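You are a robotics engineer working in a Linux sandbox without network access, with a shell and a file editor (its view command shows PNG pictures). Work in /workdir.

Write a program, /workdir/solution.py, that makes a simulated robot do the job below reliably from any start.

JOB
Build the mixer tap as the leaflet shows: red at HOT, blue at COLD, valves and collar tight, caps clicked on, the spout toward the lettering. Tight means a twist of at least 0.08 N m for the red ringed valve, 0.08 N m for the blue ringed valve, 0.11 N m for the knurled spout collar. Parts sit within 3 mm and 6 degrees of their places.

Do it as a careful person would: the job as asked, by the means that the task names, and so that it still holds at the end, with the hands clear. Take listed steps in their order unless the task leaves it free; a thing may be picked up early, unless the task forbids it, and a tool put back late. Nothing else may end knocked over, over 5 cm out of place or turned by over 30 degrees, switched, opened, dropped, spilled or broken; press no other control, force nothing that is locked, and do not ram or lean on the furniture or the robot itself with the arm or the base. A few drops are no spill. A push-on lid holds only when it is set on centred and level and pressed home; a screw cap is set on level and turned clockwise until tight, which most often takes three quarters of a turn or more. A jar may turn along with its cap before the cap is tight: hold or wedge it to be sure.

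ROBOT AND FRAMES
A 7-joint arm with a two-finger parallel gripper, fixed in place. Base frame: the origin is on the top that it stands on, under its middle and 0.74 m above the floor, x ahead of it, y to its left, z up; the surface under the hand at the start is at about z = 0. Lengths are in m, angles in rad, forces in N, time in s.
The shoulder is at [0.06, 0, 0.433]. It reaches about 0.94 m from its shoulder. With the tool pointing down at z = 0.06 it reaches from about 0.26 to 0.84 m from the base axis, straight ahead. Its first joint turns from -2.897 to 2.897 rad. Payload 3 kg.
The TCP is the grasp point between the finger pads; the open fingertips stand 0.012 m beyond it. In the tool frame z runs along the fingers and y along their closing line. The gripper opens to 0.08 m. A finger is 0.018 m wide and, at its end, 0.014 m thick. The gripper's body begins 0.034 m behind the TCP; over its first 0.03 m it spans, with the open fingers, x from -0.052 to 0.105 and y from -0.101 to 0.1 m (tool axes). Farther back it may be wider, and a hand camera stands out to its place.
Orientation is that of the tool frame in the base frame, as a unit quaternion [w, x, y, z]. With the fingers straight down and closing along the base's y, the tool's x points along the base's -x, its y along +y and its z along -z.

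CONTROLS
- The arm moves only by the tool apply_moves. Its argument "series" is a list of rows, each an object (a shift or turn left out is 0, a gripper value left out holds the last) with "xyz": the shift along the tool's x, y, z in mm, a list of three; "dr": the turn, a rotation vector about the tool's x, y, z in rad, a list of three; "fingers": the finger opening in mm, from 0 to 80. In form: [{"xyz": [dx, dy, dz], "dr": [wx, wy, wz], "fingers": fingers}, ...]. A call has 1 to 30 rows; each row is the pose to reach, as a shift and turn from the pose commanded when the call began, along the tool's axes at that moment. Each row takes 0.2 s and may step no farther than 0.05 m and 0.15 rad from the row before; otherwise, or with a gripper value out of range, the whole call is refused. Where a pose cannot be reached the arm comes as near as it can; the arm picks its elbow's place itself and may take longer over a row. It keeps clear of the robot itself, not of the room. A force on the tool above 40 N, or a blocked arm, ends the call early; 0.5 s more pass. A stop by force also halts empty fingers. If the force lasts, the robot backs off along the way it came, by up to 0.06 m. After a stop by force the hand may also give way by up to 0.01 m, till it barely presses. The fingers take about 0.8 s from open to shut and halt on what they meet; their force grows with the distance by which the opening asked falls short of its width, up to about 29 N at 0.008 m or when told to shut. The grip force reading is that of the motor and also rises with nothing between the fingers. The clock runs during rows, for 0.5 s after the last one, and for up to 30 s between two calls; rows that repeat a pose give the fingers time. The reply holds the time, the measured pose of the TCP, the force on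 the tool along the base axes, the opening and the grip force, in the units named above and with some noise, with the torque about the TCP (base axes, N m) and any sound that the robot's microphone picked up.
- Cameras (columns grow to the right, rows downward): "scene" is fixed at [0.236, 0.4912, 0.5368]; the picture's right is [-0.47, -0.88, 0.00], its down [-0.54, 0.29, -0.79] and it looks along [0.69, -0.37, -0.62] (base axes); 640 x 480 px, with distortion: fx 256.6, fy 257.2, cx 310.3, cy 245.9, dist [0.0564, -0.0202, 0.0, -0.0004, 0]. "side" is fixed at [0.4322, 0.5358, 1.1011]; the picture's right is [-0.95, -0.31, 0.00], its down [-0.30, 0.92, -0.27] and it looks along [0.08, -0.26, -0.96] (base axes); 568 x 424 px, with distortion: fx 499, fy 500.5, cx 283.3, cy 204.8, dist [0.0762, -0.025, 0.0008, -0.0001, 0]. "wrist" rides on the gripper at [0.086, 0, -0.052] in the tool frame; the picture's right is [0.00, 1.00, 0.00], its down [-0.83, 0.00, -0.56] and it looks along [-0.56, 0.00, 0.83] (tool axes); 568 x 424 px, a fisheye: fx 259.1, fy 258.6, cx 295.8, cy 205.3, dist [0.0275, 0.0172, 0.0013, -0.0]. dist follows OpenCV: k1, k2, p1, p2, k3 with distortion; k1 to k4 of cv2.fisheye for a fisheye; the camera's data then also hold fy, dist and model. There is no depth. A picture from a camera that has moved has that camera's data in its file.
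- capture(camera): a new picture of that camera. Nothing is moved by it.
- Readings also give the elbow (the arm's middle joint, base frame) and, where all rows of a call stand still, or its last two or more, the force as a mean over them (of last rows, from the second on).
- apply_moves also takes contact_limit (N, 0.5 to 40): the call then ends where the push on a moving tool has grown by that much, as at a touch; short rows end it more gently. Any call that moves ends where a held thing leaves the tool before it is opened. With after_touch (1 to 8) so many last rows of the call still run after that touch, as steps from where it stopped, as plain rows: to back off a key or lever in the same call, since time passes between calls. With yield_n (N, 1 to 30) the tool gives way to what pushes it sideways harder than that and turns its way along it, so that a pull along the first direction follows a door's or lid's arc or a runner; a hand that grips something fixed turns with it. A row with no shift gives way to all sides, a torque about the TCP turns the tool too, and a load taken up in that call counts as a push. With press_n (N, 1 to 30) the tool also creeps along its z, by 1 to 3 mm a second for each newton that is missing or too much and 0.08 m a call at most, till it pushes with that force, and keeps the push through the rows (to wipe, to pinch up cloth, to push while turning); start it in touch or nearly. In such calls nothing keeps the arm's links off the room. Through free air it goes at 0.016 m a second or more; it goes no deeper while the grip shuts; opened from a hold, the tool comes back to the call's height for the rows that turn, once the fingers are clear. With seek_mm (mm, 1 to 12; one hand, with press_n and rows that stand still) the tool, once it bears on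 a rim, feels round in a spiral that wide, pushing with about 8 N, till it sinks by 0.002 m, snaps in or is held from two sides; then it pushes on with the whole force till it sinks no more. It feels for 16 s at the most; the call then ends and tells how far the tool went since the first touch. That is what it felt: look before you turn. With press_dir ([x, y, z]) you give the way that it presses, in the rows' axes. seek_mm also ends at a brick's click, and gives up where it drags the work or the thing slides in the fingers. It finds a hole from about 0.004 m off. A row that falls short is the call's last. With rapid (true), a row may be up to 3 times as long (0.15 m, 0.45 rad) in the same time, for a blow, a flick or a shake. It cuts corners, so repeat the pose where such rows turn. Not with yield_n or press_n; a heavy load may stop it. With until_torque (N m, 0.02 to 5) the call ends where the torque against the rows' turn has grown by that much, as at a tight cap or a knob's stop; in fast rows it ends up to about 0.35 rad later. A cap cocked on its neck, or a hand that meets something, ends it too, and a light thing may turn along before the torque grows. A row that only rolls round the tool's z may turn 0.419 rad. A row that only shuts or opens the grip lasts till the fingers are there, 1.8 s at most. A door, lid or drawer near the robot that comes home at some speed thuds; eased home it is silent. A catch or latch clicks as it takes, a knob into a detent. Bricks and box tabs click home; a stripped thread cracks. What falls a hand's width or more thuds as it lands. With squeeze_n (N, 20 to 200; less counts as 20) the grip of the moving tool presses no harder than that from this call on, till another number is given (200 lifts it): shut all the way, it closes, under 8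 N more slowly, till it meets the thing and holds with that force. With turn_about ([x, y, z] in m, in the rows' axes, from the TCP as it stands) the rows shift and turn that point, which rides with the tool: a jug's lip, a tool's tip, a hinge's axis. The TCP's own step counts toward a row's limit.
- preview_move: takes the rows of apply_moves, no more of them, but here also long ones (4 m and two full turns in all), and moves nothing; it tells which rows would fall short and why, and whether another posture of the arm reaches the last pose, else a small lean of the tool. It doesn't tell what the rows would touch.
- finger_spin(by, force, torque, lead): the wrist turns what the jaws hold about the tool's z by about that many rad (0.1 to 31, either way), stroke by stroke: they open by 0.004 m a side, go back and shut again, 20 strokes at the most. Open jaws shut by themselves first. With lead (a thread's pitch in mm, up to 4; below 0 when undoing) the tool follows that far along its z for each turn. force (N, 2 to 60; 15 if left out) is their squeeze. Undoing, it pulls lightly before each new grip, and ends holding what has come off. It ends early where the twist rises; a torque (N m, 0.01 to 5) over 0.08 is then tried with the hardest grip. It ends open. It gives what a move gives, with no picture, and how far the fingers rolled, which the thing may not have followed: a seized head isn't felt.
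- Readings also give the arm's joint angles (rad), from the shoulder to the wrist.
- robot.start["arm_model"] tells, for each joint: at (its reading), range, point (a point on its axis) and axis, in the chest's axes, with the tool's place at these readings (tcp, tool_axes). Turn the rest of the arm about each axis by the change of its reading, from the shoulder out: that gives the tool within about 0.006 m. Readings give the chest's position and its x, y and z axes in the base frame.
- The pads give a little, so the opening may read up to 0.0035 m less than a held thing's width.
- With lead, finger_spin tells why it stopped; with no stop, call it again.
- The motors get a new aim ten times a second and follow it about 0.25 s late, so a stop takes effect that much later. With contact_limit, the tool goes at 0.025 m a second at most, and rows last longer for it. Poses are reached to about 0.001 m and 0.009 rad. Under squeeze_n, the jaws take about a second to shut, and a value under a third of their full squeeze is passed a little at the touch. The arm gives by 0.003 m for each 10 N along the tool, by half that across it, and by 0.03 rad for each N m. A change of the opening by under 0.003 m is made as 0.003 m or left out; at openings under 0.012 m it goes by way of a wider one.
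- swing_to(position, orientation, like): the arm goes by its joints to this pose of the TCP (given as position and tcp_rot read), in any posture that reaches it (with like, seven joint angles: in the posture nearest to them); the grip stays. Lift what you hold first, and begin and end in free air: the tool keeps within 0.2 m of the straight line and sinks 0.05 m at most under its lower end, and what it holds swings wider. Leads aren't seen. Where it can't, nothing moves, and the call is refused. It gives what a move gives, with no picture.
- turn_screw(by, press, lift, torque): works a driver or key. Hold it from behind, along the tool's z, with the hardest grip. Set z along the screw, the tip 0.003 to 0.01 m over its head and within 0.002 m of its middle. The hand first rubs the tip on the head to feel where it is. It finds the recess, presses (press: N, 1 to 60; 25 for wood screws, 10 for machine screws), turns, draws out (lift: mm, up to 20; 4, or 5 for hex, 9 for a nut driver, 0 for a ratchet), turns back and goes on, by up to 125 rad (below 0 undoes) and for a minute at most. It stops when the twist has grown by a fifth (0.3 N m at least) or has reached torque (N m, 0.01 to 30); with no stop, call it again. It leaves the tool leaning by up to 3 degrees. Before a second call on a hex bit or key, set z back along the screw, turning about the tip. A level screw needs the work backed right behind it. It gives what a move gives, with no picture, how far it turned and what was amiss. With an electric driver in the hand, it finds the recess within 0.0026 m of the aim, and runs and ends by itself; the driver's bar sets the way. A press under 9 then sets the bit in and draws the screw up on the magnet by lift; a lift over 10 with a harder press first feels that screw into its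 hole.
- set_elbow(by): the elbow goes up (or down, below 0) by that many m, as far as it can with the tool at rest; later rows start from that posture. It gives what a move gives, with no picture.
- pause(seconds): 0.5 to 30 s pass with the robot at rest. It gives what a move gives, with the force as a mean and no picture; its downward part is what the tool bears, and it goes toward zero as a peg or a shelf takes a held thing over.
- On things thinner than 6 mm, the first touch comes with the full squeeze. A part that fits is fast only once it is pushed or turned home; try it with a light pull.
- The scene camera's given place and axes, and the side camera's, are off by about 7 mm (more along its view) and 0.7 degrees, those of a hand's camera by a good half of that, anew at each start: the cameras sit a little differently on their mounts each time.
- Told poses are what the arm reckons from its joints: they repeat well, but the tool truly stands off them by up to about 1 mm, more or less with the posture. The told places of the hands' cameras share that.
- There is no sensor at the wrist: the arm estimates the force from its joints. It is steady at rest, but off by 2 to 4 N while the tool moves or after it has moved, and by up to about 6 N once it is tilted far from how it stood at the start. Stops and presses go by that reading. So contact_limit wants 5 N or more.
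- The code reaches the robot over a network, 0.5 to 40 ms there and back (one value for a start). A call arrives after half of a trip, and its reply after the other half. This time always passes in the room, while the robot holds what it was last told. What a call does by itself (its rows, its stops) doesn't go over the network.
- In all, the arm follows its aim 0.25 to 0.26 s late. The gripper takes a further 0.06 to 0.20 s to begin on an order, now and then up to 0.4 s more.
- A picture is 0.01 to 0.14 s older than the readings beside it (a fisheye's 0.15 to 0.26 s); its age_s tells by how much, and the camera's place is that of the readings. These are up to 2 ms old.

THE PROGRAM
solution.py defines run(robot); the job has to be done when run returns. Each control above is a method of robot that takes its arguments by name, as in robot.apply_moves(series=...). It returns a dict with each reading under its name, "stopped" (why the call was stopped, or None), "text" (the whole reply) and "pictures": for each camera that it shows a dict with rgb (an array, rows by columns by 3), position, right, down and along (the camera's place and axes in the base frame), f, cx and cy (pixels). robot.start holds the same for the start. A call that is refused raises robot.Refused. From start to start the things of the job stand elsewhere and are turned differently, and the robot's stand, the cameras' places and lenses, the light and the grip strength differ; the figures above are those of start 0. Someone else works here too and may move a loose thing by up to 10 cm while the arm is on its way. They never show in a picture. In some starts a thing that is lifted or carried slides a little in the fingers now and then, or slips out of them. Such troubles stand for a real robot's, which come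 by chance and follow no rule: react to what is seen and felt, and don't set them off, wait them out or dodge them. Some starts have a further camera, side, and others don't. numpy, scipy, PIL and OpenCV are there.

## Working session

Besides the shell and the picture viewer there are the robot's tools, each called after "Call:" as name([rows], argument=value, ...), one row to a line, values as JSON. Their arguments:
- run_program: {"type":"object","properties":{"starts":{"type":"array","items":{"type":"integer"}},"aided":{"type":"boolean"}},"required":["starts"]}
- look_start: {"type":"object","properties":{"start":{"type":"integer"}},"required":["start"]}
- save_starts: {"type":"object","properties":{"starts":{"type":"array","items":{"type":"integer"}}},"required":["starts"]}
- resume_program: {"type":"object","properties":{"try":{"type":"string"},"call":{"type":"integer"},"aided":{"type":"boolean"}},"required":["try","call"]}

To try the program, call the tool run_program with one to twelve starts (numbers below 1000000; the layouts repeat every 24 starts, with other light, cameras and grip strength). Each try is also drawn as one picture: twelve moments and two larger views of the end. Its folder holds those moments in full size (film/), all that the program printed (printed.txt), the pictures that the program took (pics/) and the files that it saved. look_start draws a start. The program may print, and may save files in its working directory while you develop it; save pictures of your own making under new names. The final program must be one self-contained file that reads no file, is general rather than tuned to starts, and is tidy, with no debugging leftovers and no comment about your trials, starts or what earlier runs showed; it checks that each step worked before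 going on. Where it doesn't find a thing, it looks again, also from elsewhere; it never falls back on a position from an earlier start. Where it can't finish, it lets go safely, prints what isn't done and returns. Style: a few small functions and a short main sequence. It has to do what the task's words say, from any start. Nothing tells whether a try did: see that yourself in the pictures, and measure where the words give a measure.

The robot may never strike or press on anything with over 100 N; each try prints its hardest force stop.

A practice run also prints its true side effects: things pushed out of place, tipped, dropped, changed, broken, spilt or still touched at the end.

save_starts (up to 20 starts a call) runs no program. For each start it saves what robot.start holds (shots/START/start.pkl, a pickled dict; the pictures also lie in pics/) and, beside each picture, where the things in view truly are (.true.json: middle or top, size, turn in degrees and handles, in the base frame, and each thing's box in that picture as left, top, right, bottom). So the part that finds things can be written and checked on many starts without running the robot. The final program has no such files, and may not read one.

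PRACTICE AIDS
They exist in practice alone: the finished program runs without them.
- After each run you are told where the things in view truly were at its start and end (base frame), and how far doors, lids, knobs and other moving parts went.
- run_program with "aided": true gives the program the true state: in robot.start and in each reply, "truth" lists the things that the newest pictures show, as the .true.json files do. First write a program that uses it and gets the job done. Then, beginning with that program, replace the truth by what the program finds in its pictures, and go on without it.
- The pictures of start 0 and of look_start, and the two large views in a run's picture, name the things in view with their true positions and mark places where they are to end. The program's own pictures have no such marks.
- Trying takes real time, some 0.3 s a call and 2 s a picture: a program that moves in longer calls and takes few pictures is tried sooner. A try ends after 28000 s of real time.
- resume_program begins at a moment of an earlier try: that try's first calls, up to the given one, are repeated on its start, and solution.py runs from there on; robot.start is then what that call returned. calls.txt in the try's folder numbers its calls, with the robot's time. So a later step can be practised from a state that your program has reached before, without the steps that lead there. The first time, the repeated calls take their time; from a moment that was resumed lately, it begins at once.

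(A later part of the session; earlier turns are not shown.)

```bash
cd /workdir && cat src/f_job.py
```

```text
# ---------------------------------------------------------------- the job

@dataclass(eq=False)
class Step:
    """A part and where it goes; the heights are those of its foot."""
    kind: Kind
    x: float
    clear: float                  # it passes over all that is there
    entry: float                  # it meets its seat
    rest: float                   # it has slid on as far as it goes by itself
    home: float                   # it is screwed or pressed home
    torque: float = 0.0           # N m
    y: float = 0.0
    turn: float = 0.0

    def __str__(self):
        return self.kind.name + {HOT: " at HOT", COLD: " at COLD"}.get(self.x, "")


STAGES = [[Step(RED_VALVE, HOT, 74, 74, 60, 54, 0.16), Step(BLUE_VALVE, COLD, 74, 74, 60, 54, 0.16)],
          [Step(SHROUD, x, 123, 102, 74, 74) for x in (HOT, COLD)],
          [Step(HANDLE, x, 123, 123, 98, 98) for x in (HOT, COLD)],
          [Step(RED_CAP, HOT, 123, 123, 118, 116), Step(BLUE_CAP, COLD, 123, 123, 118, 116)],
          [Step(BUSH, 0, 79, 79, 51, 50)],
          [Step(COLLAR, 0, 90, 90, 74, 68, 0.22)],
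          [Step(SPOUT, 0, 95, 95, 65, 65, turn=-np.pi / 2)]]
SPOUT_TO_RACK = Step(SPOUT, SPOUT_HOLE[0], RACK_TOP, RACK_TOP, SPOUT_HOLE[2], SPOUT_HOLE[2], y=SPOUT_HOLE[1])
PITCH = 2.0                       # of the threads
BACK_OFF = lift(-34)              # takes the fingers off the spout


class Fitter:
    """Picks the parts up and fits them."""

    def __init__(self, robot):
        self.arm, self.world = Arm(robot), World()
        self.eyes = Eyes(self.arm, self.world)
        self.seated = {}

    def seat(self, step, height):
        return self.world.tap @ pose((step.x, step.y, height), step.turn * UP)

    def placing(self, step, grasp, *without):
        """The best reach that sets a part on its seat with a given grasp. The spout may go in askew, to be swivelled."""
        solid, is_spout = self.world.solid(*without), step.kind is SPOUT
        for turn in sorted(np.arange(-3, 3.1, 0.5), key=abs) if is_spout else (0,):
            part = Thing(step.kind, self.seat(step, step.rest) @ spin(turn))
            reach = best_reach(self.arm, solid, part, [grasp], step.clear + 22 - step.rest, True)
            if reach.grasp and (not is_spout or self.arm.costs(solid, (reach.tool @ BACK_OFF)[None], reach.opening)[0] < np.inf):
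                return replace(reach, cost=reach.cost + 6 * abs(turn))
        return Reach()

    def picking(self, step, thing, *without):
        """The best reach for a part with a grasp that it can be fitted with."""
        return best_reach(self.arm, self.world.solid(thing, *without), thing, thing.kind.grasps, straight=thing.kind is SPOUT,
                          then=lambda grasp: self.placing(step, Grasp(grasp.tool, grasp.width), thing, *without).cost)

    def holding(self, thing, *without):
        """The best reach for a part that is only to be moved, or to be turned toward its handiest rest."""
        solid = self.world.solid(thing, *without)
        if thing.upright or not thing.rank:
            return best_reach(self.arm, solid, thing, thing.kind.grasps if thing.upright else thing.kind.holds)
        return best_reach(self.arm, solid, thing, thing.kind.holds,
                          then=lambda grasp: landing(thing.kind, grasp)[0] / 2.5 - 8 * (thing.rank - 1))

    def effort(self, step, thing, *without):
        """What the first grip on a part will cost."""
        direct = thing.upright or thing.kind is SPOUT
        return (self.picking(step, thing, *without) if direct else self.holding(thing, *without)).cost

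    def approach(self, thing, reach):
        """Go to a reach's hover and look; the shift by which the thing lies off its planned place."""
        planned = replace(thing)
        self.arm.travel(self.world.solid(), reach.hover, reach.opening)
        if not self.eyes.refit(thing) or shifted(thing.kind, planned.pose, thing.pose) > (14 if thing.kind is SPOUT else 4):
            raise Trouble(f"the {thing.kind.name} is not where it was")
        return pose(thing.middle - planned.middle) if thing.kind.symmetry > 1 else thing.pose @ inv(planned.pose)

    def grip(self, thing, reach):
        """Shut the fingers on a thing; the hover that they came from."""
        arm = self.arm
        shift = self.approach(thing, reach)
        tool, hover = shift @ reach.tool, shift @ reach.hover
        arm.settle(hover, within=0.7)
        if not arm.line(tool, contact_limit=9)["stopped"] or arm.is_at(tool, 2.5):
            arm.settle(tool, within=0.7)
        touched = arm.pressing or not arm.is_at(tool, 2.5)
        if not touched:
            arm.fingers(0)
        print("DBG grip", thing.kind.name, round(arm.width, 1), reach.grasp.width, "cost", round(reach.cost, 1), "tilt", round(np.degrees(np.arccos(min(1, -arm.tool[2, 2])))), np.round(arm.joints, 1))
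        if touched or not -6 < arm.width - reach.grasp.width < 2.5:
            arm.fingers(reach.opening)
            arm.line(hover)
            raise Trouble(f"the fingers did not get round the {thing.kind.name}")
        arm.grasp = inv(thing.pose) @ arm.tool
        if abs(arm.grasp[2, 1]) < 0.5:
            centre = apply(inv(arm.grasp), np.array([[*reach.grasp.tool[:2, 3] * (thing.kind is SPOUT), arm.grasp[2, 3]]]))[0]
            arm.grasp = arm.grasp @ pose((0, centre[1], 0))
        arm.held, arm.held_width = thing, arm.width
        self.world.things.remove(thing)
        return hover

    def take(self, thing, reach):
        """Grip a thing and lift it."""
        hover = self.grip(thing, reach)
        self.arm.line(lift(5) @ self.arm.tool)
        self.arm.line(lift(5) @ hover)
        if thing.kind is not SPOUT:
            self.eyes.in_hand(self.eyes.look())

    def let_go(self, opening, away):
        arm, thing = self.arm, self.arm.held
        thing.pose, arm.held = arm.load, None
        self.world.things.append(thing)
        arm.fingers(opening)
        arm.line(away)
        return thing

    def set_aside(self, then=lambda thing: 0.0):
        """Lay the held thing on a free spot; what it will cost to grip it there is told by then(thing)."""
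        arm, kind, solid = self.arm, self.arm.held.kind, self.world.solid()
        if kind is SPOUT:
            return self.stand_spout(SPOUT_TO_RACK)
        grasp = Grasp(arm.grasp, arm.width + 1.5)
        _, rest, release = landing(kind, grasp)
        spots = apply(self.world.tap, grid(np.arange(-280, 281, 40), np.arange(-200, 81, 40), [0]))
        room = distance(solid, spots + 10 * UP, 110)
        order = np.argsort(abs(norm(spots - arm.points[0] * [1, 1, 0], axis=1) - 480) / 5 - room)
        options = []
        for spot, yaw in itertools.product(spots[order[:4 * (rest is not None)]], np.arange(8) * np.pi / 4):
            reach = best_reach(arm, solid, Thing(kind, pose(spot, yaw * UP) @ release), [grasp], 45, True, turns=1)
            if reach.grasp:
                laid = Thing(kind, pose(spot, yaw * UP) @ rest)
                options.append((reach.cost + min(then(laid), 50), reach, laid))
                if len(options) >= 6 and min(option[0] for option in options) < 6:
                    break
        if not options:
            raise Trouble(f"there is no room to put the {kind.name} down")
        _, reach, laid = min(options, key=lambda option: option[0])
        arm.travel(solid, reach.hover)
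        self.eyes.in_hand(self.eyes.look())
        hand = apply(arm.tool, np.vstack([finger_points(arm.width), PALM_POINTS])) - 2 * UP
        arm.lower(np.vstack([apply(arm.load, kind.points), hand])[:, 2].min())
        print("DBG laid", kind.name, np.round(laid.middle), round(np.degrees(np.arccos(arm.load[2, 2]))), round(apply(arm.load, kind.points)[:, 2].min(), 1))
        self.let_go(reach.opening, reach.hover).pose = laid.pose

    def slide(self, thing, reach, move):
        """Drag a thing along the table under the shut fingertips."""
        arm = self.arm
        shift = self.approach(thing, reach)
        tool = shift @ reach.tool
        arm.settle(lift(6) @ tool, within=0.7)
        arm.line(lift(-9) @ tool, stride=2, contact_limit=5)
        if abs(arm.tool[2, 3] - tool[2, 3]) < 4:
            arm.line(lift(-2.5) @ arm.tool)
            arm.line(shift @ move @ inv(shift) @ arm.tool, stride=1.5, contact_limit=16)
            thing.pose = move @ thing.pose
        print("DBG slid", np.round(arm.tool[:3, 3] - tool[:3, 3], 1), np.round((move @ tool - tool)[:3, 3], 1))
        arm.line(lift(40) @ arm.tool)

    def find(self, step):
        """A loose part for a step, just seen from close by."""
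        world, eyes = self.world, self.eyes
        for attempt in range(4):
            for _ in range(4):
                loose = world.loose(step.kind)
                if not loose:
                    break
                thing = max(loose, key=lambda thing: (thing.score > SURE, step.x * (inv(world.tap) @ thing.pose)[0, 3]))
                slant = 0.0 if thing.kind in VALVES else 0.35
                first = eyes.look_at(thing.middle, 150, subject=thing, slant=slant)
                eyes.update(first)
                if thing in world.things and (thing.score < SURE + 0.1 or thing.kind in world.upset):
                    eyes.update(first + eyes.look_at(thing.middle, 150, subject=thing, slant=slant, avoid=[view.eye for view in first]))
                print("DBG found", thing.kind.name, round(thing.score, 2), np.round(thing.middle), thing.rank)
                if thing in world.loose(step.kind):
                    return thing
            eyes.search(step.kind, attempt)
        raise Trouble(f"the {step.kind.name} is nowhere to be seen")

    def fetch(self, step, patience):
        """Get the step's part into the hand, with a grasp that lets it be fitted, by moves no costlier than the patience."""
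        for _ in range(6):
            thing = self.find(step)
            pick = self.picking(step, thing)
            hold = Reach() if thing.upright else self.holding(thing)
            print("DBG plan", round(pick.cost, 1), round(hold.cost, 1))
            if pick.cost < min(hold.cost + 6, 9):
                return self.take(thing, pick)
            if hold.cost > 6 and self.make_room(step, thing, min(pick.cost, hold.cost, patience)):
                continue
            if pick.cost < min(hold.cost + 6, patience):
                return self.take(thing, pick)
            if hold.cost > patience:
                break
            self.take(thing, hold)
            self.set_aside(lambda laid: (self.holding(laid) if laid.rank else self.picking(step, laid)).cost)
        raise Trouble(f"there is no room to grip the {step.kind.name}")

    def make_room(self, step, thing, cost):
        """Move a neighbour away or slide the thing out, if that makes it easier to grip than it is."""
        world = self.world
        others = [other for other in world.things if other is not thing and not other.fitted and other.kind is not SPOUT]
        for other in sorted(others, key=lambda other: norm(other.middle - thing.middle))[:2]:
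            if self.effort(step, thing, other) < min(cost - 3, 6):
                self.eyes.update(self.eyes.look_at(other.middle, 150, subject=other))
                hold = self.holding(other)
                if other in world.things and hold.cost < min(cost - 3, 7):
                    self.take(other, hold)
                    self.set_aside()
                    return True
        if thing.kind in VALVES and abs(thing.pose[2, 2]) > 0.1:
            return False
        reach, move = best_slide(self.arm, world.solid(thing), thing, lambda slid: self.effort(step, slid, thing))
        print("DBG slide plan", round(reach.cost, 1))
        if reach.cost + 1 < cost:
            self.slide(thing, reach, move)
        return reach.cost + 1 < cost

    def push(self, force, **options):
        down = self.arm.tool[:3, :3].T @ -UP
        return self.arm.do("apply_moves", series=[{}] * 8, press_n=force, press_dir=down.tolist(), **options)

    def insert(self, step):
        """Set the held part on its seat; the reach that it went in by."""
        arm, eyes, slender = self.arm, self.eyes, step.kind is SPOUT
        for attempt in range(12 if slender else 5):
            reach, arm.heard = self.placing(step, Grasp(arm.grasp, arm.width + 1.5)), ""
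            if not reach.grasp:
                raise Trouble(f"the {step.kind.name} cannot be fitted the way it is held")
            if slender:
                eyes.spout_in_hand(reach.hover)
            arm.travel(self.world.solid(), reach.hover @ inv(reach.grasp.tool) @ arm.grasp)
            picture = eyes.look()
            if not slender:
                eyes.in_hand(picture)
            if shifted(step.kind, inv(reach.grasp.tool), inv(arm.grasp)) > (15 if slender else 4):
                continue
            seat = eyes.aim(picture) @ inv(self.world.tap) @ reach.tool @ inv(reach.grasp.tool)
            if slender:
                seat = pose(2.6 * max(attempt - 1, 0) ** 0.5 * spin(2.4 * attempt)[:3, 0]) @ seat
            for height in sorted({step.clear, step.entry}, reverse=True):
                arm.settle(lift(height + 4 - step.rest) @ seat @ arm.grasp, inv(arm.grasp)[:3, 3])
            arm.lower(arm.load[2, 3] - seat[2, 3] + (4 if slender else 1.5), stride=3)
            print("DBG foot", np.round(inv(seat)[:3] @ arm.load[:, 3], 1), "tilt", round(np.degrees(np.arccos(min(1, -arm.tool[2, 2])))), np.round(arm.joints, 1))
            if arm.load[2, 3] > seat[2, 3] + 2.5 and attempt and not slender:
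                reply = self.push(9, seek_mm=3)
                print("DBG seek", np.round(inv(seat)[:3] @ arm.load[:, 3], 1), reply["stopped"])
            if not slender:
                eyes.in_hand(eyes.look())
            if -4.5 < arm.load[2, 3] - seat[2, 3] < (14 if slender else 2.5):
                return reach
            arm.line(lift(step.clear + 22 - arm.load[2, 3]) @ arm.tool)
        raise Trouble(f"the {step.kind.name} does not go on")

    def click(self, step):
        """Press the held cap on, unless it was heard to snap as it was set on."""
        for force in (14, 22, 30):
            if "snap" not in self.arm.heard:
                self.push(force)
        print("DBG heard", self.arm.heard, round(self.arm.load[2, 3], 1))
        if "snap" not in self.arm.heard:
            raise Trouble(f"the {step.kind.name} does not click on")

    def tighten(self, step, thing):
        """Screw a part that stands on its thread down tight."""
        arm, solid = self.arm, self.world.solid(thing)
        grip, width = (29, 42) if step.kind is COLLAR else (36.5, 24)
        tools = lift(grip) @ self.seat(step, step.rest) @ spins(24) @ leaning(0)
        costs = sum(np.minimum(arm.costs(solid, lift(step.home - step.rest) @ tools @ spin(stroke), width + 14), 30)
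                    for stroke in (-1.4, -0.7, 0, 0.7, 1.4))
        tool = tools[np.argmin(costs + 4 * abs(arm.postures(tools)[0][:, 6] - arm.mid_roll))]
        arm.travel(self.world.solid(), lift(40) @ tool, opening=width + 14)
        tool = self.eyes.aim(self.eyes.look()) @ inv(self.world.tap) @ tool
        arm.line(tool, contact_limit=9)
        sunk, tight = 0.0, False
        for _ in range(6):
            arm.settle(lift(-sunk) @ tool)
            if not arm.is_at(lift(-sunk) @ tool, 3):
                break
            reply = arm.do("finger_spin", by=11, force=15, torque=step.torque, lead=PITCH)
            print("DBG spin", round(costs.min(), 1), reply.get("fingers rolled"), reply.get("strokes"), reply["stopped"], np.round(arm.tool[2, 3] - grip, 1), np.round(arm.joints, 1))
            tight = "torque asked" in (reply["stopped"] or "")
            if arm.width < width + 3:
                arm.fingers(width + 14)
            if tight:
                break
            sunk = min(sunk + PITCH * reply.get("fingers rolled", 0) / (2 * np.pi), step.rest - step.home)
            arm.ease_wrist()
            arm.line(lift(-sunk) @ tool)
            arm.raise_elbow()
        arm.line(lift(46) @ arm.tool)
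        if not tight:
            raise Trouble(f"the {step.kind.name} does not get tight")

    def stand_spout(self, step):
        """Set the held spout in its hole and draw the hand back."""
        reach = self.insert(step)
        self.let_go(reach.opening, self.arm.tool @ BACK_OFF).pose = reach.tool @ inv(reach.grasp.tool) @ SPOUT_SAG

    def swivel(self, spout, seat, angle):
        """Turn the seated spout by an angle."""
        arm, solid = self.arm, self.world.solid(spout)
        arc = seat @ spin(np.linspace(0, angle, 12)) @ inv(seat)
        reach = best_reach(arm, solid, spout, SPOUT.holds, straight=True,
                           then=lambda grasp: arm.costs(solid, arc @ spout.pose @ grasp.tool, 36).max())
        if not reach.grasp:
            raise Trouble("there is no room to swivel the spout")
        self.grip(spout, reach)
        arm.follow(arc @ arm.tool)
        self.let_go(reach.opening, lift(40) @ arm.tool)

    def fit_spout(self, step):
        """Set the spout in the tap, and swivel it till it is seen to point at the lettering."""
        seat = self.seat(step, step.home)
        for _ in range(14):
            spout = self.eyes.find_spout()
            place = inv(seat) @ spout.pose
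            angle = -np.arctan2(*place[1::-1, 0])
            print("DBG swivel", round(np.degrees(angle), 1), np.round(place[:3, 3], 1), np.round(np.degrees(turn_of(place)), 1))
            if not spout.upright or norm(place[:2, 3]) > 12 or place[2, 3] > 3:
                reach = self.picking(step, spout)
                if reach.grasp:
                    self.take(spout, reach)
                    self.stand_spout(step)
                elif spout.upright or not self.make_room(step, spout, np.inf):
                    raise Trouble("the spout lies where it cannot be gripped")
            elif abs(angle) > 0.03:
                self.swivel(spout, seat, np.clip(angle, -0.8, 0.8))
            else:
                return
        raise Trouble("the spout does not point at the lettering")

    def put_on(self, step):
        """Set the held part on its seat and let go of it."""
        reach = self.insert(step)
        if step.kind in CAPS:
            self.click(step)
        thing = self.let_go(reach.opening, lift(20 * (step.kind in VALVES)) @ reach.hover)
        thing.pose, thing.fitted = reach.tool @ inv(reach.grasp.tool), True
        return thing

    def fit(self, step, patience):
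        """Do a step, or what is left of it."""
        print("DBG ==", step, self.arm.wait()["clock"])
        if step.kind is SPOUT:
            return self.fit_spout(step)
        if step not in self.seated:
            self.fetch(step, patience)
            self.seated[step] = self.put_on(step)
        thing = self.seated[step]
        if step.torque:
            self.tighten(step, thing)
        thing.pose = lift(step.home - thing.pose[2, 3]) @ thing.pose
        proud = self.eyes.height_of(thing)
        if proud > 2.2:
            thing.pose, thing.fitted = lift(min(proud, 15)) @ thing.pose, False
            del self.seated[step]
            raise Trouble(f"the {step} is not home")

    def recover(self):
        """Get the hand empty and clear."""
        if self.arm.held:
            self.arm.line(lift(55) @ self.arm.tool)
            self.set_aside()
        self.arm.fingers(min(self.arm.width + 14, 80))
        self.arm.line(lift(30) @ self.arm.tool)

    def build(self, todo):
        """Do the steps of one stage, the one whose part is easiest to get at first."""
        todo.sort(key=lambda step: min((self.holding(thing).cost for thing in self.world.loose(step.kind)), default=np.inf))
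        failures = 0
        while todo:
            try:
                if failures:
                    self.recover()
                self.fit(todo[0], patience=12 if failures < 2 else 40)
                todo.pop(0)
                failures = 0
            except SETBACKS as trouble:
                print("DBG fault", __import__("traceback").format_exc()) if not isinstance(trouble, Trouble) else 0
                failures += 1
                if failures == 8:
                    raise
                print("Trying again:", trouble)
                self.world.upset.add(todo[0].kind)
                if failures % 3 == 0 and todo[0].kind is not SPOUT:
                    self.world.forget(todo[0].kind)
                todo.reverse()


def run(robot):
    fitter, stages = Fitter(robot), [list(stage) for stage in STAGES]
    try:
        fitter.eyes.find_all()
        for stage in stages:
            fitter.build(stage)
        print("The tap is built.")
    except SETBACKS as trouble:
        print(f"Stopped: {trouble}. Not done:", ", ".join(str(step) for stage in stages for step in stage))
        with contextlib.suppress(*SETBACKS):
            fitter.recover()
```

```bash
cd /workdir && cat src/d_plan.py src/e_pic.py
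```

```text
# ---------------------------------------------------------------- choosing grasps and views

@dataclass
class Reach:
    """A way for the hand to get at a part or at its place."""
    cost: float = np.inf
    grasp: Grasp = None
    tool: np.ndarray = None
    hover: np.ndarray = None
    opening: float = 0.0


def free_grasps(solid, parts, grasps):
    """Of some grasps on a part at each of some poses, those that leave the shut hand free: tool poses and grasps."""
    tools = np.array([parts @ grasp.tool for grasp in grasps]).reshape(-1, 4, 4)
    owners = np.repeat(grasps, len(parts))
    kept = np.flatnonzero(apply(tools, PALM_POINTS[::3])[..., 2].min(1) > 2)
    shut = apply(tools[kept], finger_points(np.array([grasp.width for grasp in owners[kept]])))
    kept = kept[(shut[..., 2].min(1) > 1.5) & (distance(solid, shut, 1).min(1) > -0.5)]
    return tools[kept], owners[kept]


def best_opening(solid, tools, width):
    """How far to open the fingers round a width, to pass through some tool poses: the cost and the opening."""
    openings = np.minimum(width + np.array([16, 9, 5]), 80)
    gaps = distance(solid, apply(tools[:, None], finger_points(openings)), 6).min((0, 2))
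    return cheapest(zip(tightness(gaps, 6) + [0, 0.7, 1.5], openings))


def best_reach(arm, solid, thing, grasps, rise=55.0, straight=False, turns=None, then=lambda grasp: 0.0):
    """The best way to get at a thing among all else that is solid, with one of some grasps.

    The hand comes from straight above or, unless straight is set, along its fingers.
    What a grasp will cost later on is told by then(grasp).
    """
    tools, grasps = free_grasps(solid, thing.pose @ spins(turns or thing.kind.symmetry), grasps)
    best, then = Reach(), functools.lru_cache(None)(then)
    if not len(tools):
        return best
    joints, costs = arm.postures(tools)
    costs += 0.12 * abs(joints - arm.joints).max(1) + [grasp.cost for grasp in grasps]
    floors = costs + tightness(arm.body_gap(solid + thing.solid, tools, joints), 12)
    for index in itertools.takewhile(lambda index: floors[index] < best.cost, np.argsort(floors)):
        tool, grasp = tools[index], grasps[index]
        for way in [UP] if straight or tool[2, 2] < -0.99 else [UP, -tool[:3, 2]]:
            path = pose(np.outer([0, 0.1, 0.25, 0.45, 0.7, 1], rise * way))
            tight, opening = best_opening(solid, path @ tool, grasp.width)
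            if floors[index] + tight >= best.cost:
                continue
            body = arm.body_gap(solid + thing.solid, path @ tool, np.tile(joints[index], (len(path), 1))).min()
            load = distance(solid, apply(path, thing.points), 1).min(1)
            cost = costs[index] + tight + tightness(body, 12)
            comes_free = straight or load.min() > min(load[0], 0) - 2.5
            if comes_free and cost < best.cost and cost + then(grasp) < best.cost:
                best = Reach(cost + then(grasp), grasp, tool, path[-1] @ tool, opening)
    return best


def landing(kind, grasp):
    """How best to set a held part on the table: the cost, the rest that it falls into and its pose when let go."""
    facing = spin(-azimuth(-grasp.tool[:3, 2]))
    hand = apply(facing @ grasp.tool, np.vstack([finger_points(grasp.width), PALM_POINTS]))
    options = []
    for (rank, tilt), error in itertools.product(enumerate(kind.tilts), (0, -4, 4, -8, 8, -12, 12)):
        place = kind.resting(tilt + error)
        drop = max(3 - apply(place, hand)[:, 2].min(), 0)
        if drop < 4:
            cost = 20 * rank + abs(error) / 4 + drop
            options.append((cost, kind.resting(tilt) @ facing, lift(drop) @ place @ facing))
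    return cheapest(options, default=(np.inf, None, None))


def best_spot(arm, world, then):
    """Where best to lay the held part down: the reach, and the part as it will lie.

    What it will cost to grip it there is told by then(thing).
    """
    kind, solid, grasp = arm.held.kind, world.solid(), Grasp(arm.grasp, arm.width + 1.5)
    _, rest, release = landing(kind, grasp)
    spots = apply(world.tap, grid(np.arange(-280, 281, 40), np.arange(-200, 81, 40), [0]))
    room = distance(solid, spots + 10 * UP, 110)
    order = np.argsort(abs(norm((spots - arm.shoulder)[:, :2], axis=1) - 480) / 5 - room)
    options = []
    for spot, turn in itertools.product([] if rest is None else spots[order[:4]], spins(8)):
        reach = best_reach(arm, solid, Thing(kind, pose(spot) @ turn @ release), [grasp], 45, straight=True, turns=1)
        if reach.grasp:
            laid = Thing(kind, pose(spot) @ turn @ rest)
            options.append((reach.cost + min(then(laid), 50), reach, laid))
            if len(options) >= 6 and cheapest(options)[0] < 6:
                break
    if not options:
        raise Trouble(f"there is no room to put the {kind.name} down")
    return cheapest(options)[1:]


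def fingertip_reaches(arm, solid, top):
    """The easiest tool poses that set the shut fingertips on a point, their own costs, and those with the room's."""
    rolls, pitches = np.radians((0, -10, 10, -20, 20, -30, 30)), np.radians(np.arange(-63, 43, 7))
    choices = grid(rolls, pitches, (0, -5, 5), (0, -9, 9))
    roll, pitch, x, y = choices[(choices[:, 0] == 0) | (choices[:, 2:] == 0).all(1)].T
    lowest = np.column_stack([9 * np.sign(pitch), 14 * np.sign(roll) + y, 12 + 0 * x])
    tips = pose(np.outer(x, (1, 0, 0)), np.column_stack([roll, pitch, 0 * roll])) @ leaning(0) @ pose(-lowest)
    extra = 4 * (roll ** 2 + pitch ** 2) + 0.4 * (roll != 0) + 0.4 * (pitch != 0) + abs(x) / 5 + abs(y) / 15
    tools, extra = (pose(top) @ spins(24)[:, None] @ tips).reshape(-1, 4, 4), np.tile(extra, 24)
    costs = extra + arm.costs(solid, tools, 0)
    tools, extra, costs = (values[np.argsort(costs)[:200]] for values in (tools, extra, costs))
    costs = np.maximum(costs, extra + arm.costs(solid, lift(40) @ tools, 0))
    order = np.argsort(costs)[:min(np.isfinite(costs).sum(), 50)]
    return tools[order], extra[order], costs[order]


def free_slides(arm, solid, thing, top):
    """The slides that a thing is free to make, the likeliest first: its way, the room that it gains, and the risk."""
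    twists = (0, -0.2, 0.2, -0.4, 0.4) if thing.lies else (0,)
    moves = grid(np.arange(16) * np.pi / 8, (0, 12, 25, 45, 70, 100), twists)
    heading, length, twist = moves[(moves[:, 1] > 0) | (moves[:, 0] == 0)].T
    shifts = spin(heading)[:, :3, 0] * length[:, None]
    shares = np.linspace(0, 1, 10)[:, None, None]
    paths = pose(top + shares * shifts, shares * np.outer(twist, UP)) @ pose(-top)
    gaps = distance(solid, apply(paths, thing.points), 3).min(-1)
    around = apply(paths[-1], np.vstack([thing.points[::9], top + np.outer([40, 70, 100], UP).repeat(8, axis=0)]))
    gains = np.sqrt(np.maximum(distance(solid, around, 110), 0)).mean(1)
    gains -= np.maximum(norm((top + shifts - arm.shoulder)[:, :2], axis=1) - 680, 0) / 40
    gains -= gains[0] + length / 400 + abs(twist) / 10
    risks = norm(np.cross(shifts, thing.pose[:3, 2]), axis=1) / 25 * (thing.kind in VALVES)     # a hexagon may tip up
    free = np.flatnonzero((gaps.min(0) > min(gaps[0, 0], 1) - 1) & (length + abs(twist) > 0))
    return [(paths[:, k], gains[k], risks[k]) for k in sorted(free, key=lambda k: risks[k] / 3 - gains[k])]


def best_slide(arm, solid, thing, then):
    """The best way to slide a thing nearer or out of a corner under the fingertips: its cost, reach and move.

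    What it will cost to grip the thing afterward is told by then(thing).
    """
    top = apply(thing.pose, (27 if thing.kind in VALVES else thing.kind.height / 2) * UP[None])[0]
    top[2] = thing.points[norm((thing.points - top)[:, :2], axis=1) < 25, 2].max() - 0.8 * (thing.kind in VALVES)
    tools, extra, at_start = fingertip_reaches(arm, solid, top)
    options = []
    for path, gain, risk in free_slides(arm, solid, thing, top)[:80] if len(tools) else []:
        costs = np.max([at_start] + [extra + arm.costs(solid, step @ tools, 0) for step in path[3::3]], axis=0)
        if np.isfinite(costs.min()):
            after = min(then(Thing(thing.kind, path[-1] @ thing.pose)), 20 if gain > 0.1 else np.inf)
            reach = Reach(tool=tools[costs.argmin()], hover=lift(40) @ tools[costs.argmin()])
            options.append((costs.min() + after + risk + 0.1 * len(options), reach, path[-1]))
            if cheapest(options)[0] < 4 + len(options) / 2:
                break
    return cheapest(options, default=(np.inf, None, None))


def viewpoints(arm, point, range_, avoid=(), heading=None, slant=0.0):
    """Tool poses whose camera sees a point, their postures, and how far each is from what is wished.

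    The wishes: a range, eyes to keep away from, a heading for the hand, and a slant off straight above.
    """
    yaw, lean, aside, far = grid(np.arange(16) * np.pi / 8, (-0.5, -0.25, 0, 0.25), (0.1, 0.35, 0.6), (1, 1.4, 1.9)).T
    offsets = np.column_stack([np.sin(aside), 0 * aside, np.cos(aside)]) * (range_ * far)[:, None]
    tools = pose(point) @ spin(yaw) @ pose(offsets, np.outer(lean, (0, 1, 0))) @ leaning(0) @ pose(-CAMERA[:3, 3])
    joints, costs = arm.postures(tools)
    costs += 0.3 * abs(joints - arm.joints).max(1) + 3 * lean ** 2 + np.where(aside + lean > 0.7, np.inf, 0)
    costs += (2 + 20 * slant) * (aside - slant) ** 2 + 4 * (far - 1)
    if heading is not None:
        costs += 4 * (1 - np.cos(yaw - heading))
    for eye in avoid:
        costs += 8 * np.maximum(1 - norm((tools @ CAMERA)[:, :3, 3] - eye, axis=1) / (0.7 * range_), 0)
    return tools, joints, costs


def best_view(arm, world, point, range_, subject=None, **wishes):
    """The best tool pose from which to see a point, or a thing that is there."""
    tools, joints, costs = viewpoints(arm, point, range_, **wishes)
    solid, others, best = world.solid(), world.solid(subject), (np.inf, None)
    marks = point[None] if subject is None else subject.points[::5]
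    for index in itertools.takewhile(lambda index: costs[index] < best[0], np.argsort(costs)):
        tool = tools[index]
        if min(arm.body_gap(solid, tool[None], joints[[index]])[0], gap(solid, apply(tool, finger_points(80)))) > 15:
            covered = hidden(others, marks + 2 * UP, (tool @ CAMERA)[:3, 3]).mean()
            best = cheapest([best, (costs[index] + 12 * covered, tool)])
    if best[1] is None:
        raise Trouble("there is no place to look from")
    return best[1]


# ---------------------------------------------------------------- reading pictures

def ramp(value, low, high):
    return np.clip((value - low) / (high - low), 0, 1)


def blur(image, sigma):
    return cv2.GaussianBlur(image, (0, 0), sigma)


def sample(image, pixels):
    pixels = pixels.astype(np.float32)
    return cv2.remap(image, pixels[..., 0], pixels[..., 1], cv2.INTER_LINEAR)


def hues(rgb):
    """The logarithms of red and of blue over green."""
    image = blur(rgb.astype(np.float32), 0.8) + 4
    return np.log(image[..., [0, 2]] / image[..., 1:2])


def paint_shares(rgb, green):
    """How much each pixel looks like each paint, going by its hue beside that of the green table."""
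    red, blue = np.moveaxis(hues(rgb) - green, -1, 0)
    off_plain = np.minimum(np.hypot(red - 0.26, blue - 0.1), np.hypot(red - 0.16, blue - 0.23))
    return np.stack([ramp(np.hypot(red, blue), 0.19, 0.09), ramp(off_plain, 0.2, 0.1),
                     ramp(red + 0.5 * np.minimum(blue, 0), 0.55, 0.85), ramp(blue - red, 0.15, 0.4),
                     ramp(-blue, 0.3, 0.5) * ramp(red, 0.1, 0.3) * ramp(red, 1.0, 0.8)], axis=-1)


def table_hue(rgb):
    """The hue of the green table in a picture, or None if too little of it shows."""
    hue = hues(rgb)
    red, blue = hue[..., 0], hue[..., 1]
    green = (red < -0.1) & (blue < -0.02) & (red + blue < -0.22) & (abs(red - blue) < 0.25)
    return np.median(hue[green], axis=0) if green.mean() > 0.05 else None


class Picture:
    """A picture of the hand's camera, with maps of its paints and of the directions of its edges."""

    def __init__(self, data, mount, green, width):
        self.focus, self.centre = np.array([data["f"], data["fy"]]), np.array([data["cx"], data["cy"]])
        self.bend = [*data["dist"][3::-1], 1]
        self.told = pointing(1000 * np.array(data["position"]), data["along"], data["right"])
        self.pose = self.told @ mount
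        jaw = moved(pose((0, width / 2, 0)), box(-12, 12, -0.5, 17, -10, 14) + box(-13, 13, 0, 30, -34, -10))
        self.hand = moved(self.told @ inv(CAMERA), jaw + moved(spin(np.pi), jaw) + box(-40, 28, -110, 110, -60, -30))
        self.tone = blur(data["rgb"].astype(np.float32), 0.7)
        self.paint = paint_shares(data["rgb"], green)
        dy, dx = np.gradient(np.log(self.tone + 15), axis=(0, 1))
        energy = (dx ** 2 + dy ** 2).sum(-1, keepdims=True) + 0.05 ** 2
        self.grain = np.stack([(dx ** 2 - dy ** 2).sum(-1), 2 * (dx * dy).sum(-1)], axis=-1) / energy

    @property
    def eye(self):
        return self.pose[:3, 3]

    def project(self, points, camera=None):
        """The pixels of some points, through the fisheye lens."""
        camera = self.pose if camera is None else camera
        local = (points - camera[:3, 3]) @ camera[:3, :3]
        off_axis = norm(local[..., :2], axis=-1, keepdims=True) + 1e-9
        angle = np.arctan2(off_axis, local[..., 2:])
        bent = angle * np.polyval(self.bend, angle ** 2)
        return local[..., :2] * bent / off_axis * self.focus + self.centre

    def hit(self, pixels, height):
        """Where the rays of some pixels meet a level plane."""
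        flat = (np.array(pixels, float) - self.centre) / self.focus
        bent = angle = norm(flat, axis=-1, keepdims=True) + 1e-9
        for _ in range(6):
            angle = bent / np.polyval(self.bend, angle ** 2)
        rays = np.concatenate([flat / bent * np.sin(angle), np.cos(angle)], axis=-1) @ self.pose[:3, :3].T
        return self.eye + rays * (height - self.eye[2]) / np.minimum(rays[..., 2:], -0.02)

    def shows(self, points, solid=()):
        """Which points lie in the picture, with neither the hand nor a solid in front."""
        pixels = self.project(points)
        size = np.array(self.tone.shape[1::-1])
        inside = ((pixels > 4) & (pixels < size - 5)).all(-1) & (norm(pixels - size / 2, axis=-1) < 0.47 * size[0])
        if inside.any():
            inside[inside] = ~hidden(self.hand + list(solid), points[inside], self.eye)
        return inside

    def normals(self, marks):
        """The pixels of some marks, and the directions across them there."""
        pixels = self.project(marks)
        along = pixels[:, 1] - pixels[:, 0]
        return pixels[:, 0], along[:, ::-1] * [1, -1] / (norm(along, axis=1, keepdims=True) + 1e-12)

    def edge_match(self, marks, shifts, spread=1.0):
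        """For each shift of some marks, how many of them lie on edges that run their way."""
        x, y = self.normals(marks)[1].T
        grain = sample(blur(self.grain, spread), self.project(marks[:, 0] + shifts[:, None]))
        return (grain * np.column_stack([x * x - y * y, 2 * x * y])).sum((1, 2))

    def edges_near(self, marks, reach):
        """The nearest clear edge across each mark: where it is, its normal, and whether there is one."""
        pixels, normals = self.normals(marks)
        steps = np.arange(-reach - 1, reach + 1.01, 0.25)
        tones = sample(self.tone, pixels[:, None] + steps[:, None] * normals[:, None])
        slopes, steps = norm(tones[:, 4:] - tones[:, :-4], axis=2), steps[2:-2]
        peak = np.clip(np.argmax(slopes * np.exp(-0.5 * (steps / reach) ** 2), axis=1), 2, len(steps) - 3)
        before, top, after = (slopes[np.arange(len(peak)), peak + k] for k in (-2, 0, 2))
        offset = steps[peak] + 0.5 * np.clip(0.5 * (before - after) / (before - 2 * top + after - 1e-6), -1, 1)
        return pixels + offset[:, None] * normals, normals, (top > 5) & (top > 0.97 * np.maximum(before, after))

    def blobs(self, mask, smallest, largest):
        """The middles of a mask's patches that have about a part's size (mm^2)."""
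        _, _, stats, middles = cv2.connectedComponentsWithStats(mask.astype(np.uint8))
        spots = self.hit(middles[1:], 10)
        areas = stats[1:, cv2.CC_STAT_AREA] * (norm(spots - self.eye, axis=1) / self.focus[0]) ** 2
        return middles[1:][(areas > smallest) & (areas < largest) & (stats[1:, cv2.CC_STAT_AREA] > 5)]

    def bare(self, solid):
        """The mask of the pixels that see the table's plane past the hand and a solid."""
        height, width = self.tone.shape[:2]
        spots = self.hit(np.mgrid[1:width:3, 1:height:3].T, 0)
        free = self.shows(spots.reshape(-1, 3), solid).reshape(spots.shape[:2])
        return cv2.resize(cv2.erode(free.astype(np.uint8), None), (width, height), interpolation=cv2.INTER_NEAREST) > 0


def visible_lines(picture, kind, place, solid):
    """The marks of those edges of a part that a picture should show."""
    marks = kind.lines(apply(inv(place), picture.eye[None])[0])
    return marks[picture.shows(apply(place, marks[:, 0]), solid + moved(place, kind.solid))]


def visible_dabs(picture, kind, place, solid):
    """The points of a part at which a picture should show its own paints, and those paints."""
    dabs, normals = apply(place, kind.dabs), kind.normals @ place[:3, :3].T
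    sight = (picture.eye - dabs) / norm(picture.eye - dabs, axis=1, keepdims=True)
    facing = (normals * sight).sum(1)
    mirrors_table = kind.chrome & (2 * facing * normals[:, 2] - sight[:, 2] < 0.3)
    seen = (facing > 0.35) & ~mirrors_table & picture.shows(dabs, solid + moved(place, kind.solid))
    return dabs[seen], kind.paints[seen]


def match(pictures, kind, place, solid, shifts=np.zeros((1, 3)), spread=1.0, painted=True):
    """How well a part, shifted from a pose in each of several ways, fits the pictures' edges and paints (0 to 1)."""
    edges, marked = np.zeros(len(shifts)), 12.0
    hits, dabbed = np.zeros((5, len(shifts))), np.zeros(5)
    for picture in pictures:
        marks = apply(place, visible_lines(picture, kind, place, solid))
        if not len(marks):
            continue
        weight = (150 / max(norm(picture.eye - place[:3, 3]), 150)) ** 2
        edges += weight * picture.edge_match(marks, shifts, spread)
        marked += weight * len(marks)
        dabs, paints = visible_dabs(picture, kind, place, solid)
        for paint in set(paints):
            points = dabs[paints == paint] + shifts[:, None]
            hits[paint] += weight * sample(picture.paint[..., paint], picture.project(points)).sum(1)
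            dabbed[paint] += weight * points.shape[1]
    shares = [(hits[paint] + 0.5 * kind.chrome) / (dabbed[paint] + 1) for paint in set(kind.paints)]
    if not painted or kind is SPOUT:
        shares = [0.8]
    return np.sqrt(np.maximum(edges / marked, 0) * np.prod(shares, axis=0) ** (1 / len(shares)))


def hunt(pictures, kind, places, solid, shifts, spread=1.5):
    """The best match among some poses and shifts of a part."""
    best = Thing(kind, places[0])
    for place in places:
        scores = match(pictures, kind, place, solid, shifts, spread)
        if scores.max() > best.score:
            best = Thing(kind, pose(shifts[scores.argmax()]) @ place, score=scores.max())
    return best


def adjust(misses, spreads, values, scale):
    """Least squares that shrug off misses beyond a scale (pixels); each value is expected within its spread of 0."""
    for _ in range(3):
        miss = misses(values * spreads)
        slopes = np.array([misses((values + 1e-3 * unit) * spreads) - miss for unit in np.eye(len(values))]) / 1e-3
        weighted = slopes / (1 + (miss / scale) ** 2)
        values = values - np.linalg.solve(weighted @ slopes.T + np.eye(len(values)), weighted @ miss + values)
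    return values


def edge_misses(picture, marks, place, reach):
    """A function of a thing's and the camera's pose: how far its marks lie from the edges found near them."""
    if not len(marks):
        return lambda *_: np.empty(0)
    found, normals, clear = picture.edges_near(apply(place, marks), reach)
    points, found, normals = marks[clear, 0], found[clear], normals[clear]
    return lambda new, camera=None: ((picture.project(apply(new, points), camera) - found) * normals).sum(1)


def refine(pictures, lines, place, pivot, spreads, reaches=(3, 2, 1.5)):
    """Shift and turn a pose about a pivot's axes till the marks that lines(picture, pose) gives lie on edges."""
    def placed(change):
        return pivot @ pose(change[:3], change[3:]) @ inv(pivot) @ place

    def misses(change):
        return np.concatenate([view(placed(change)) for view in views])

    values, spreads = np.zeros(6), np.array(spreads, float)
    for reach in reaches:
        now = placed(values * spreads)
        views = [edge_misses(picture, lines(picture, now), now, reach) for picture in pictures]
        values = adjust(misses, spreads, values, reach / 3)
    return placed(values * spreads)
```

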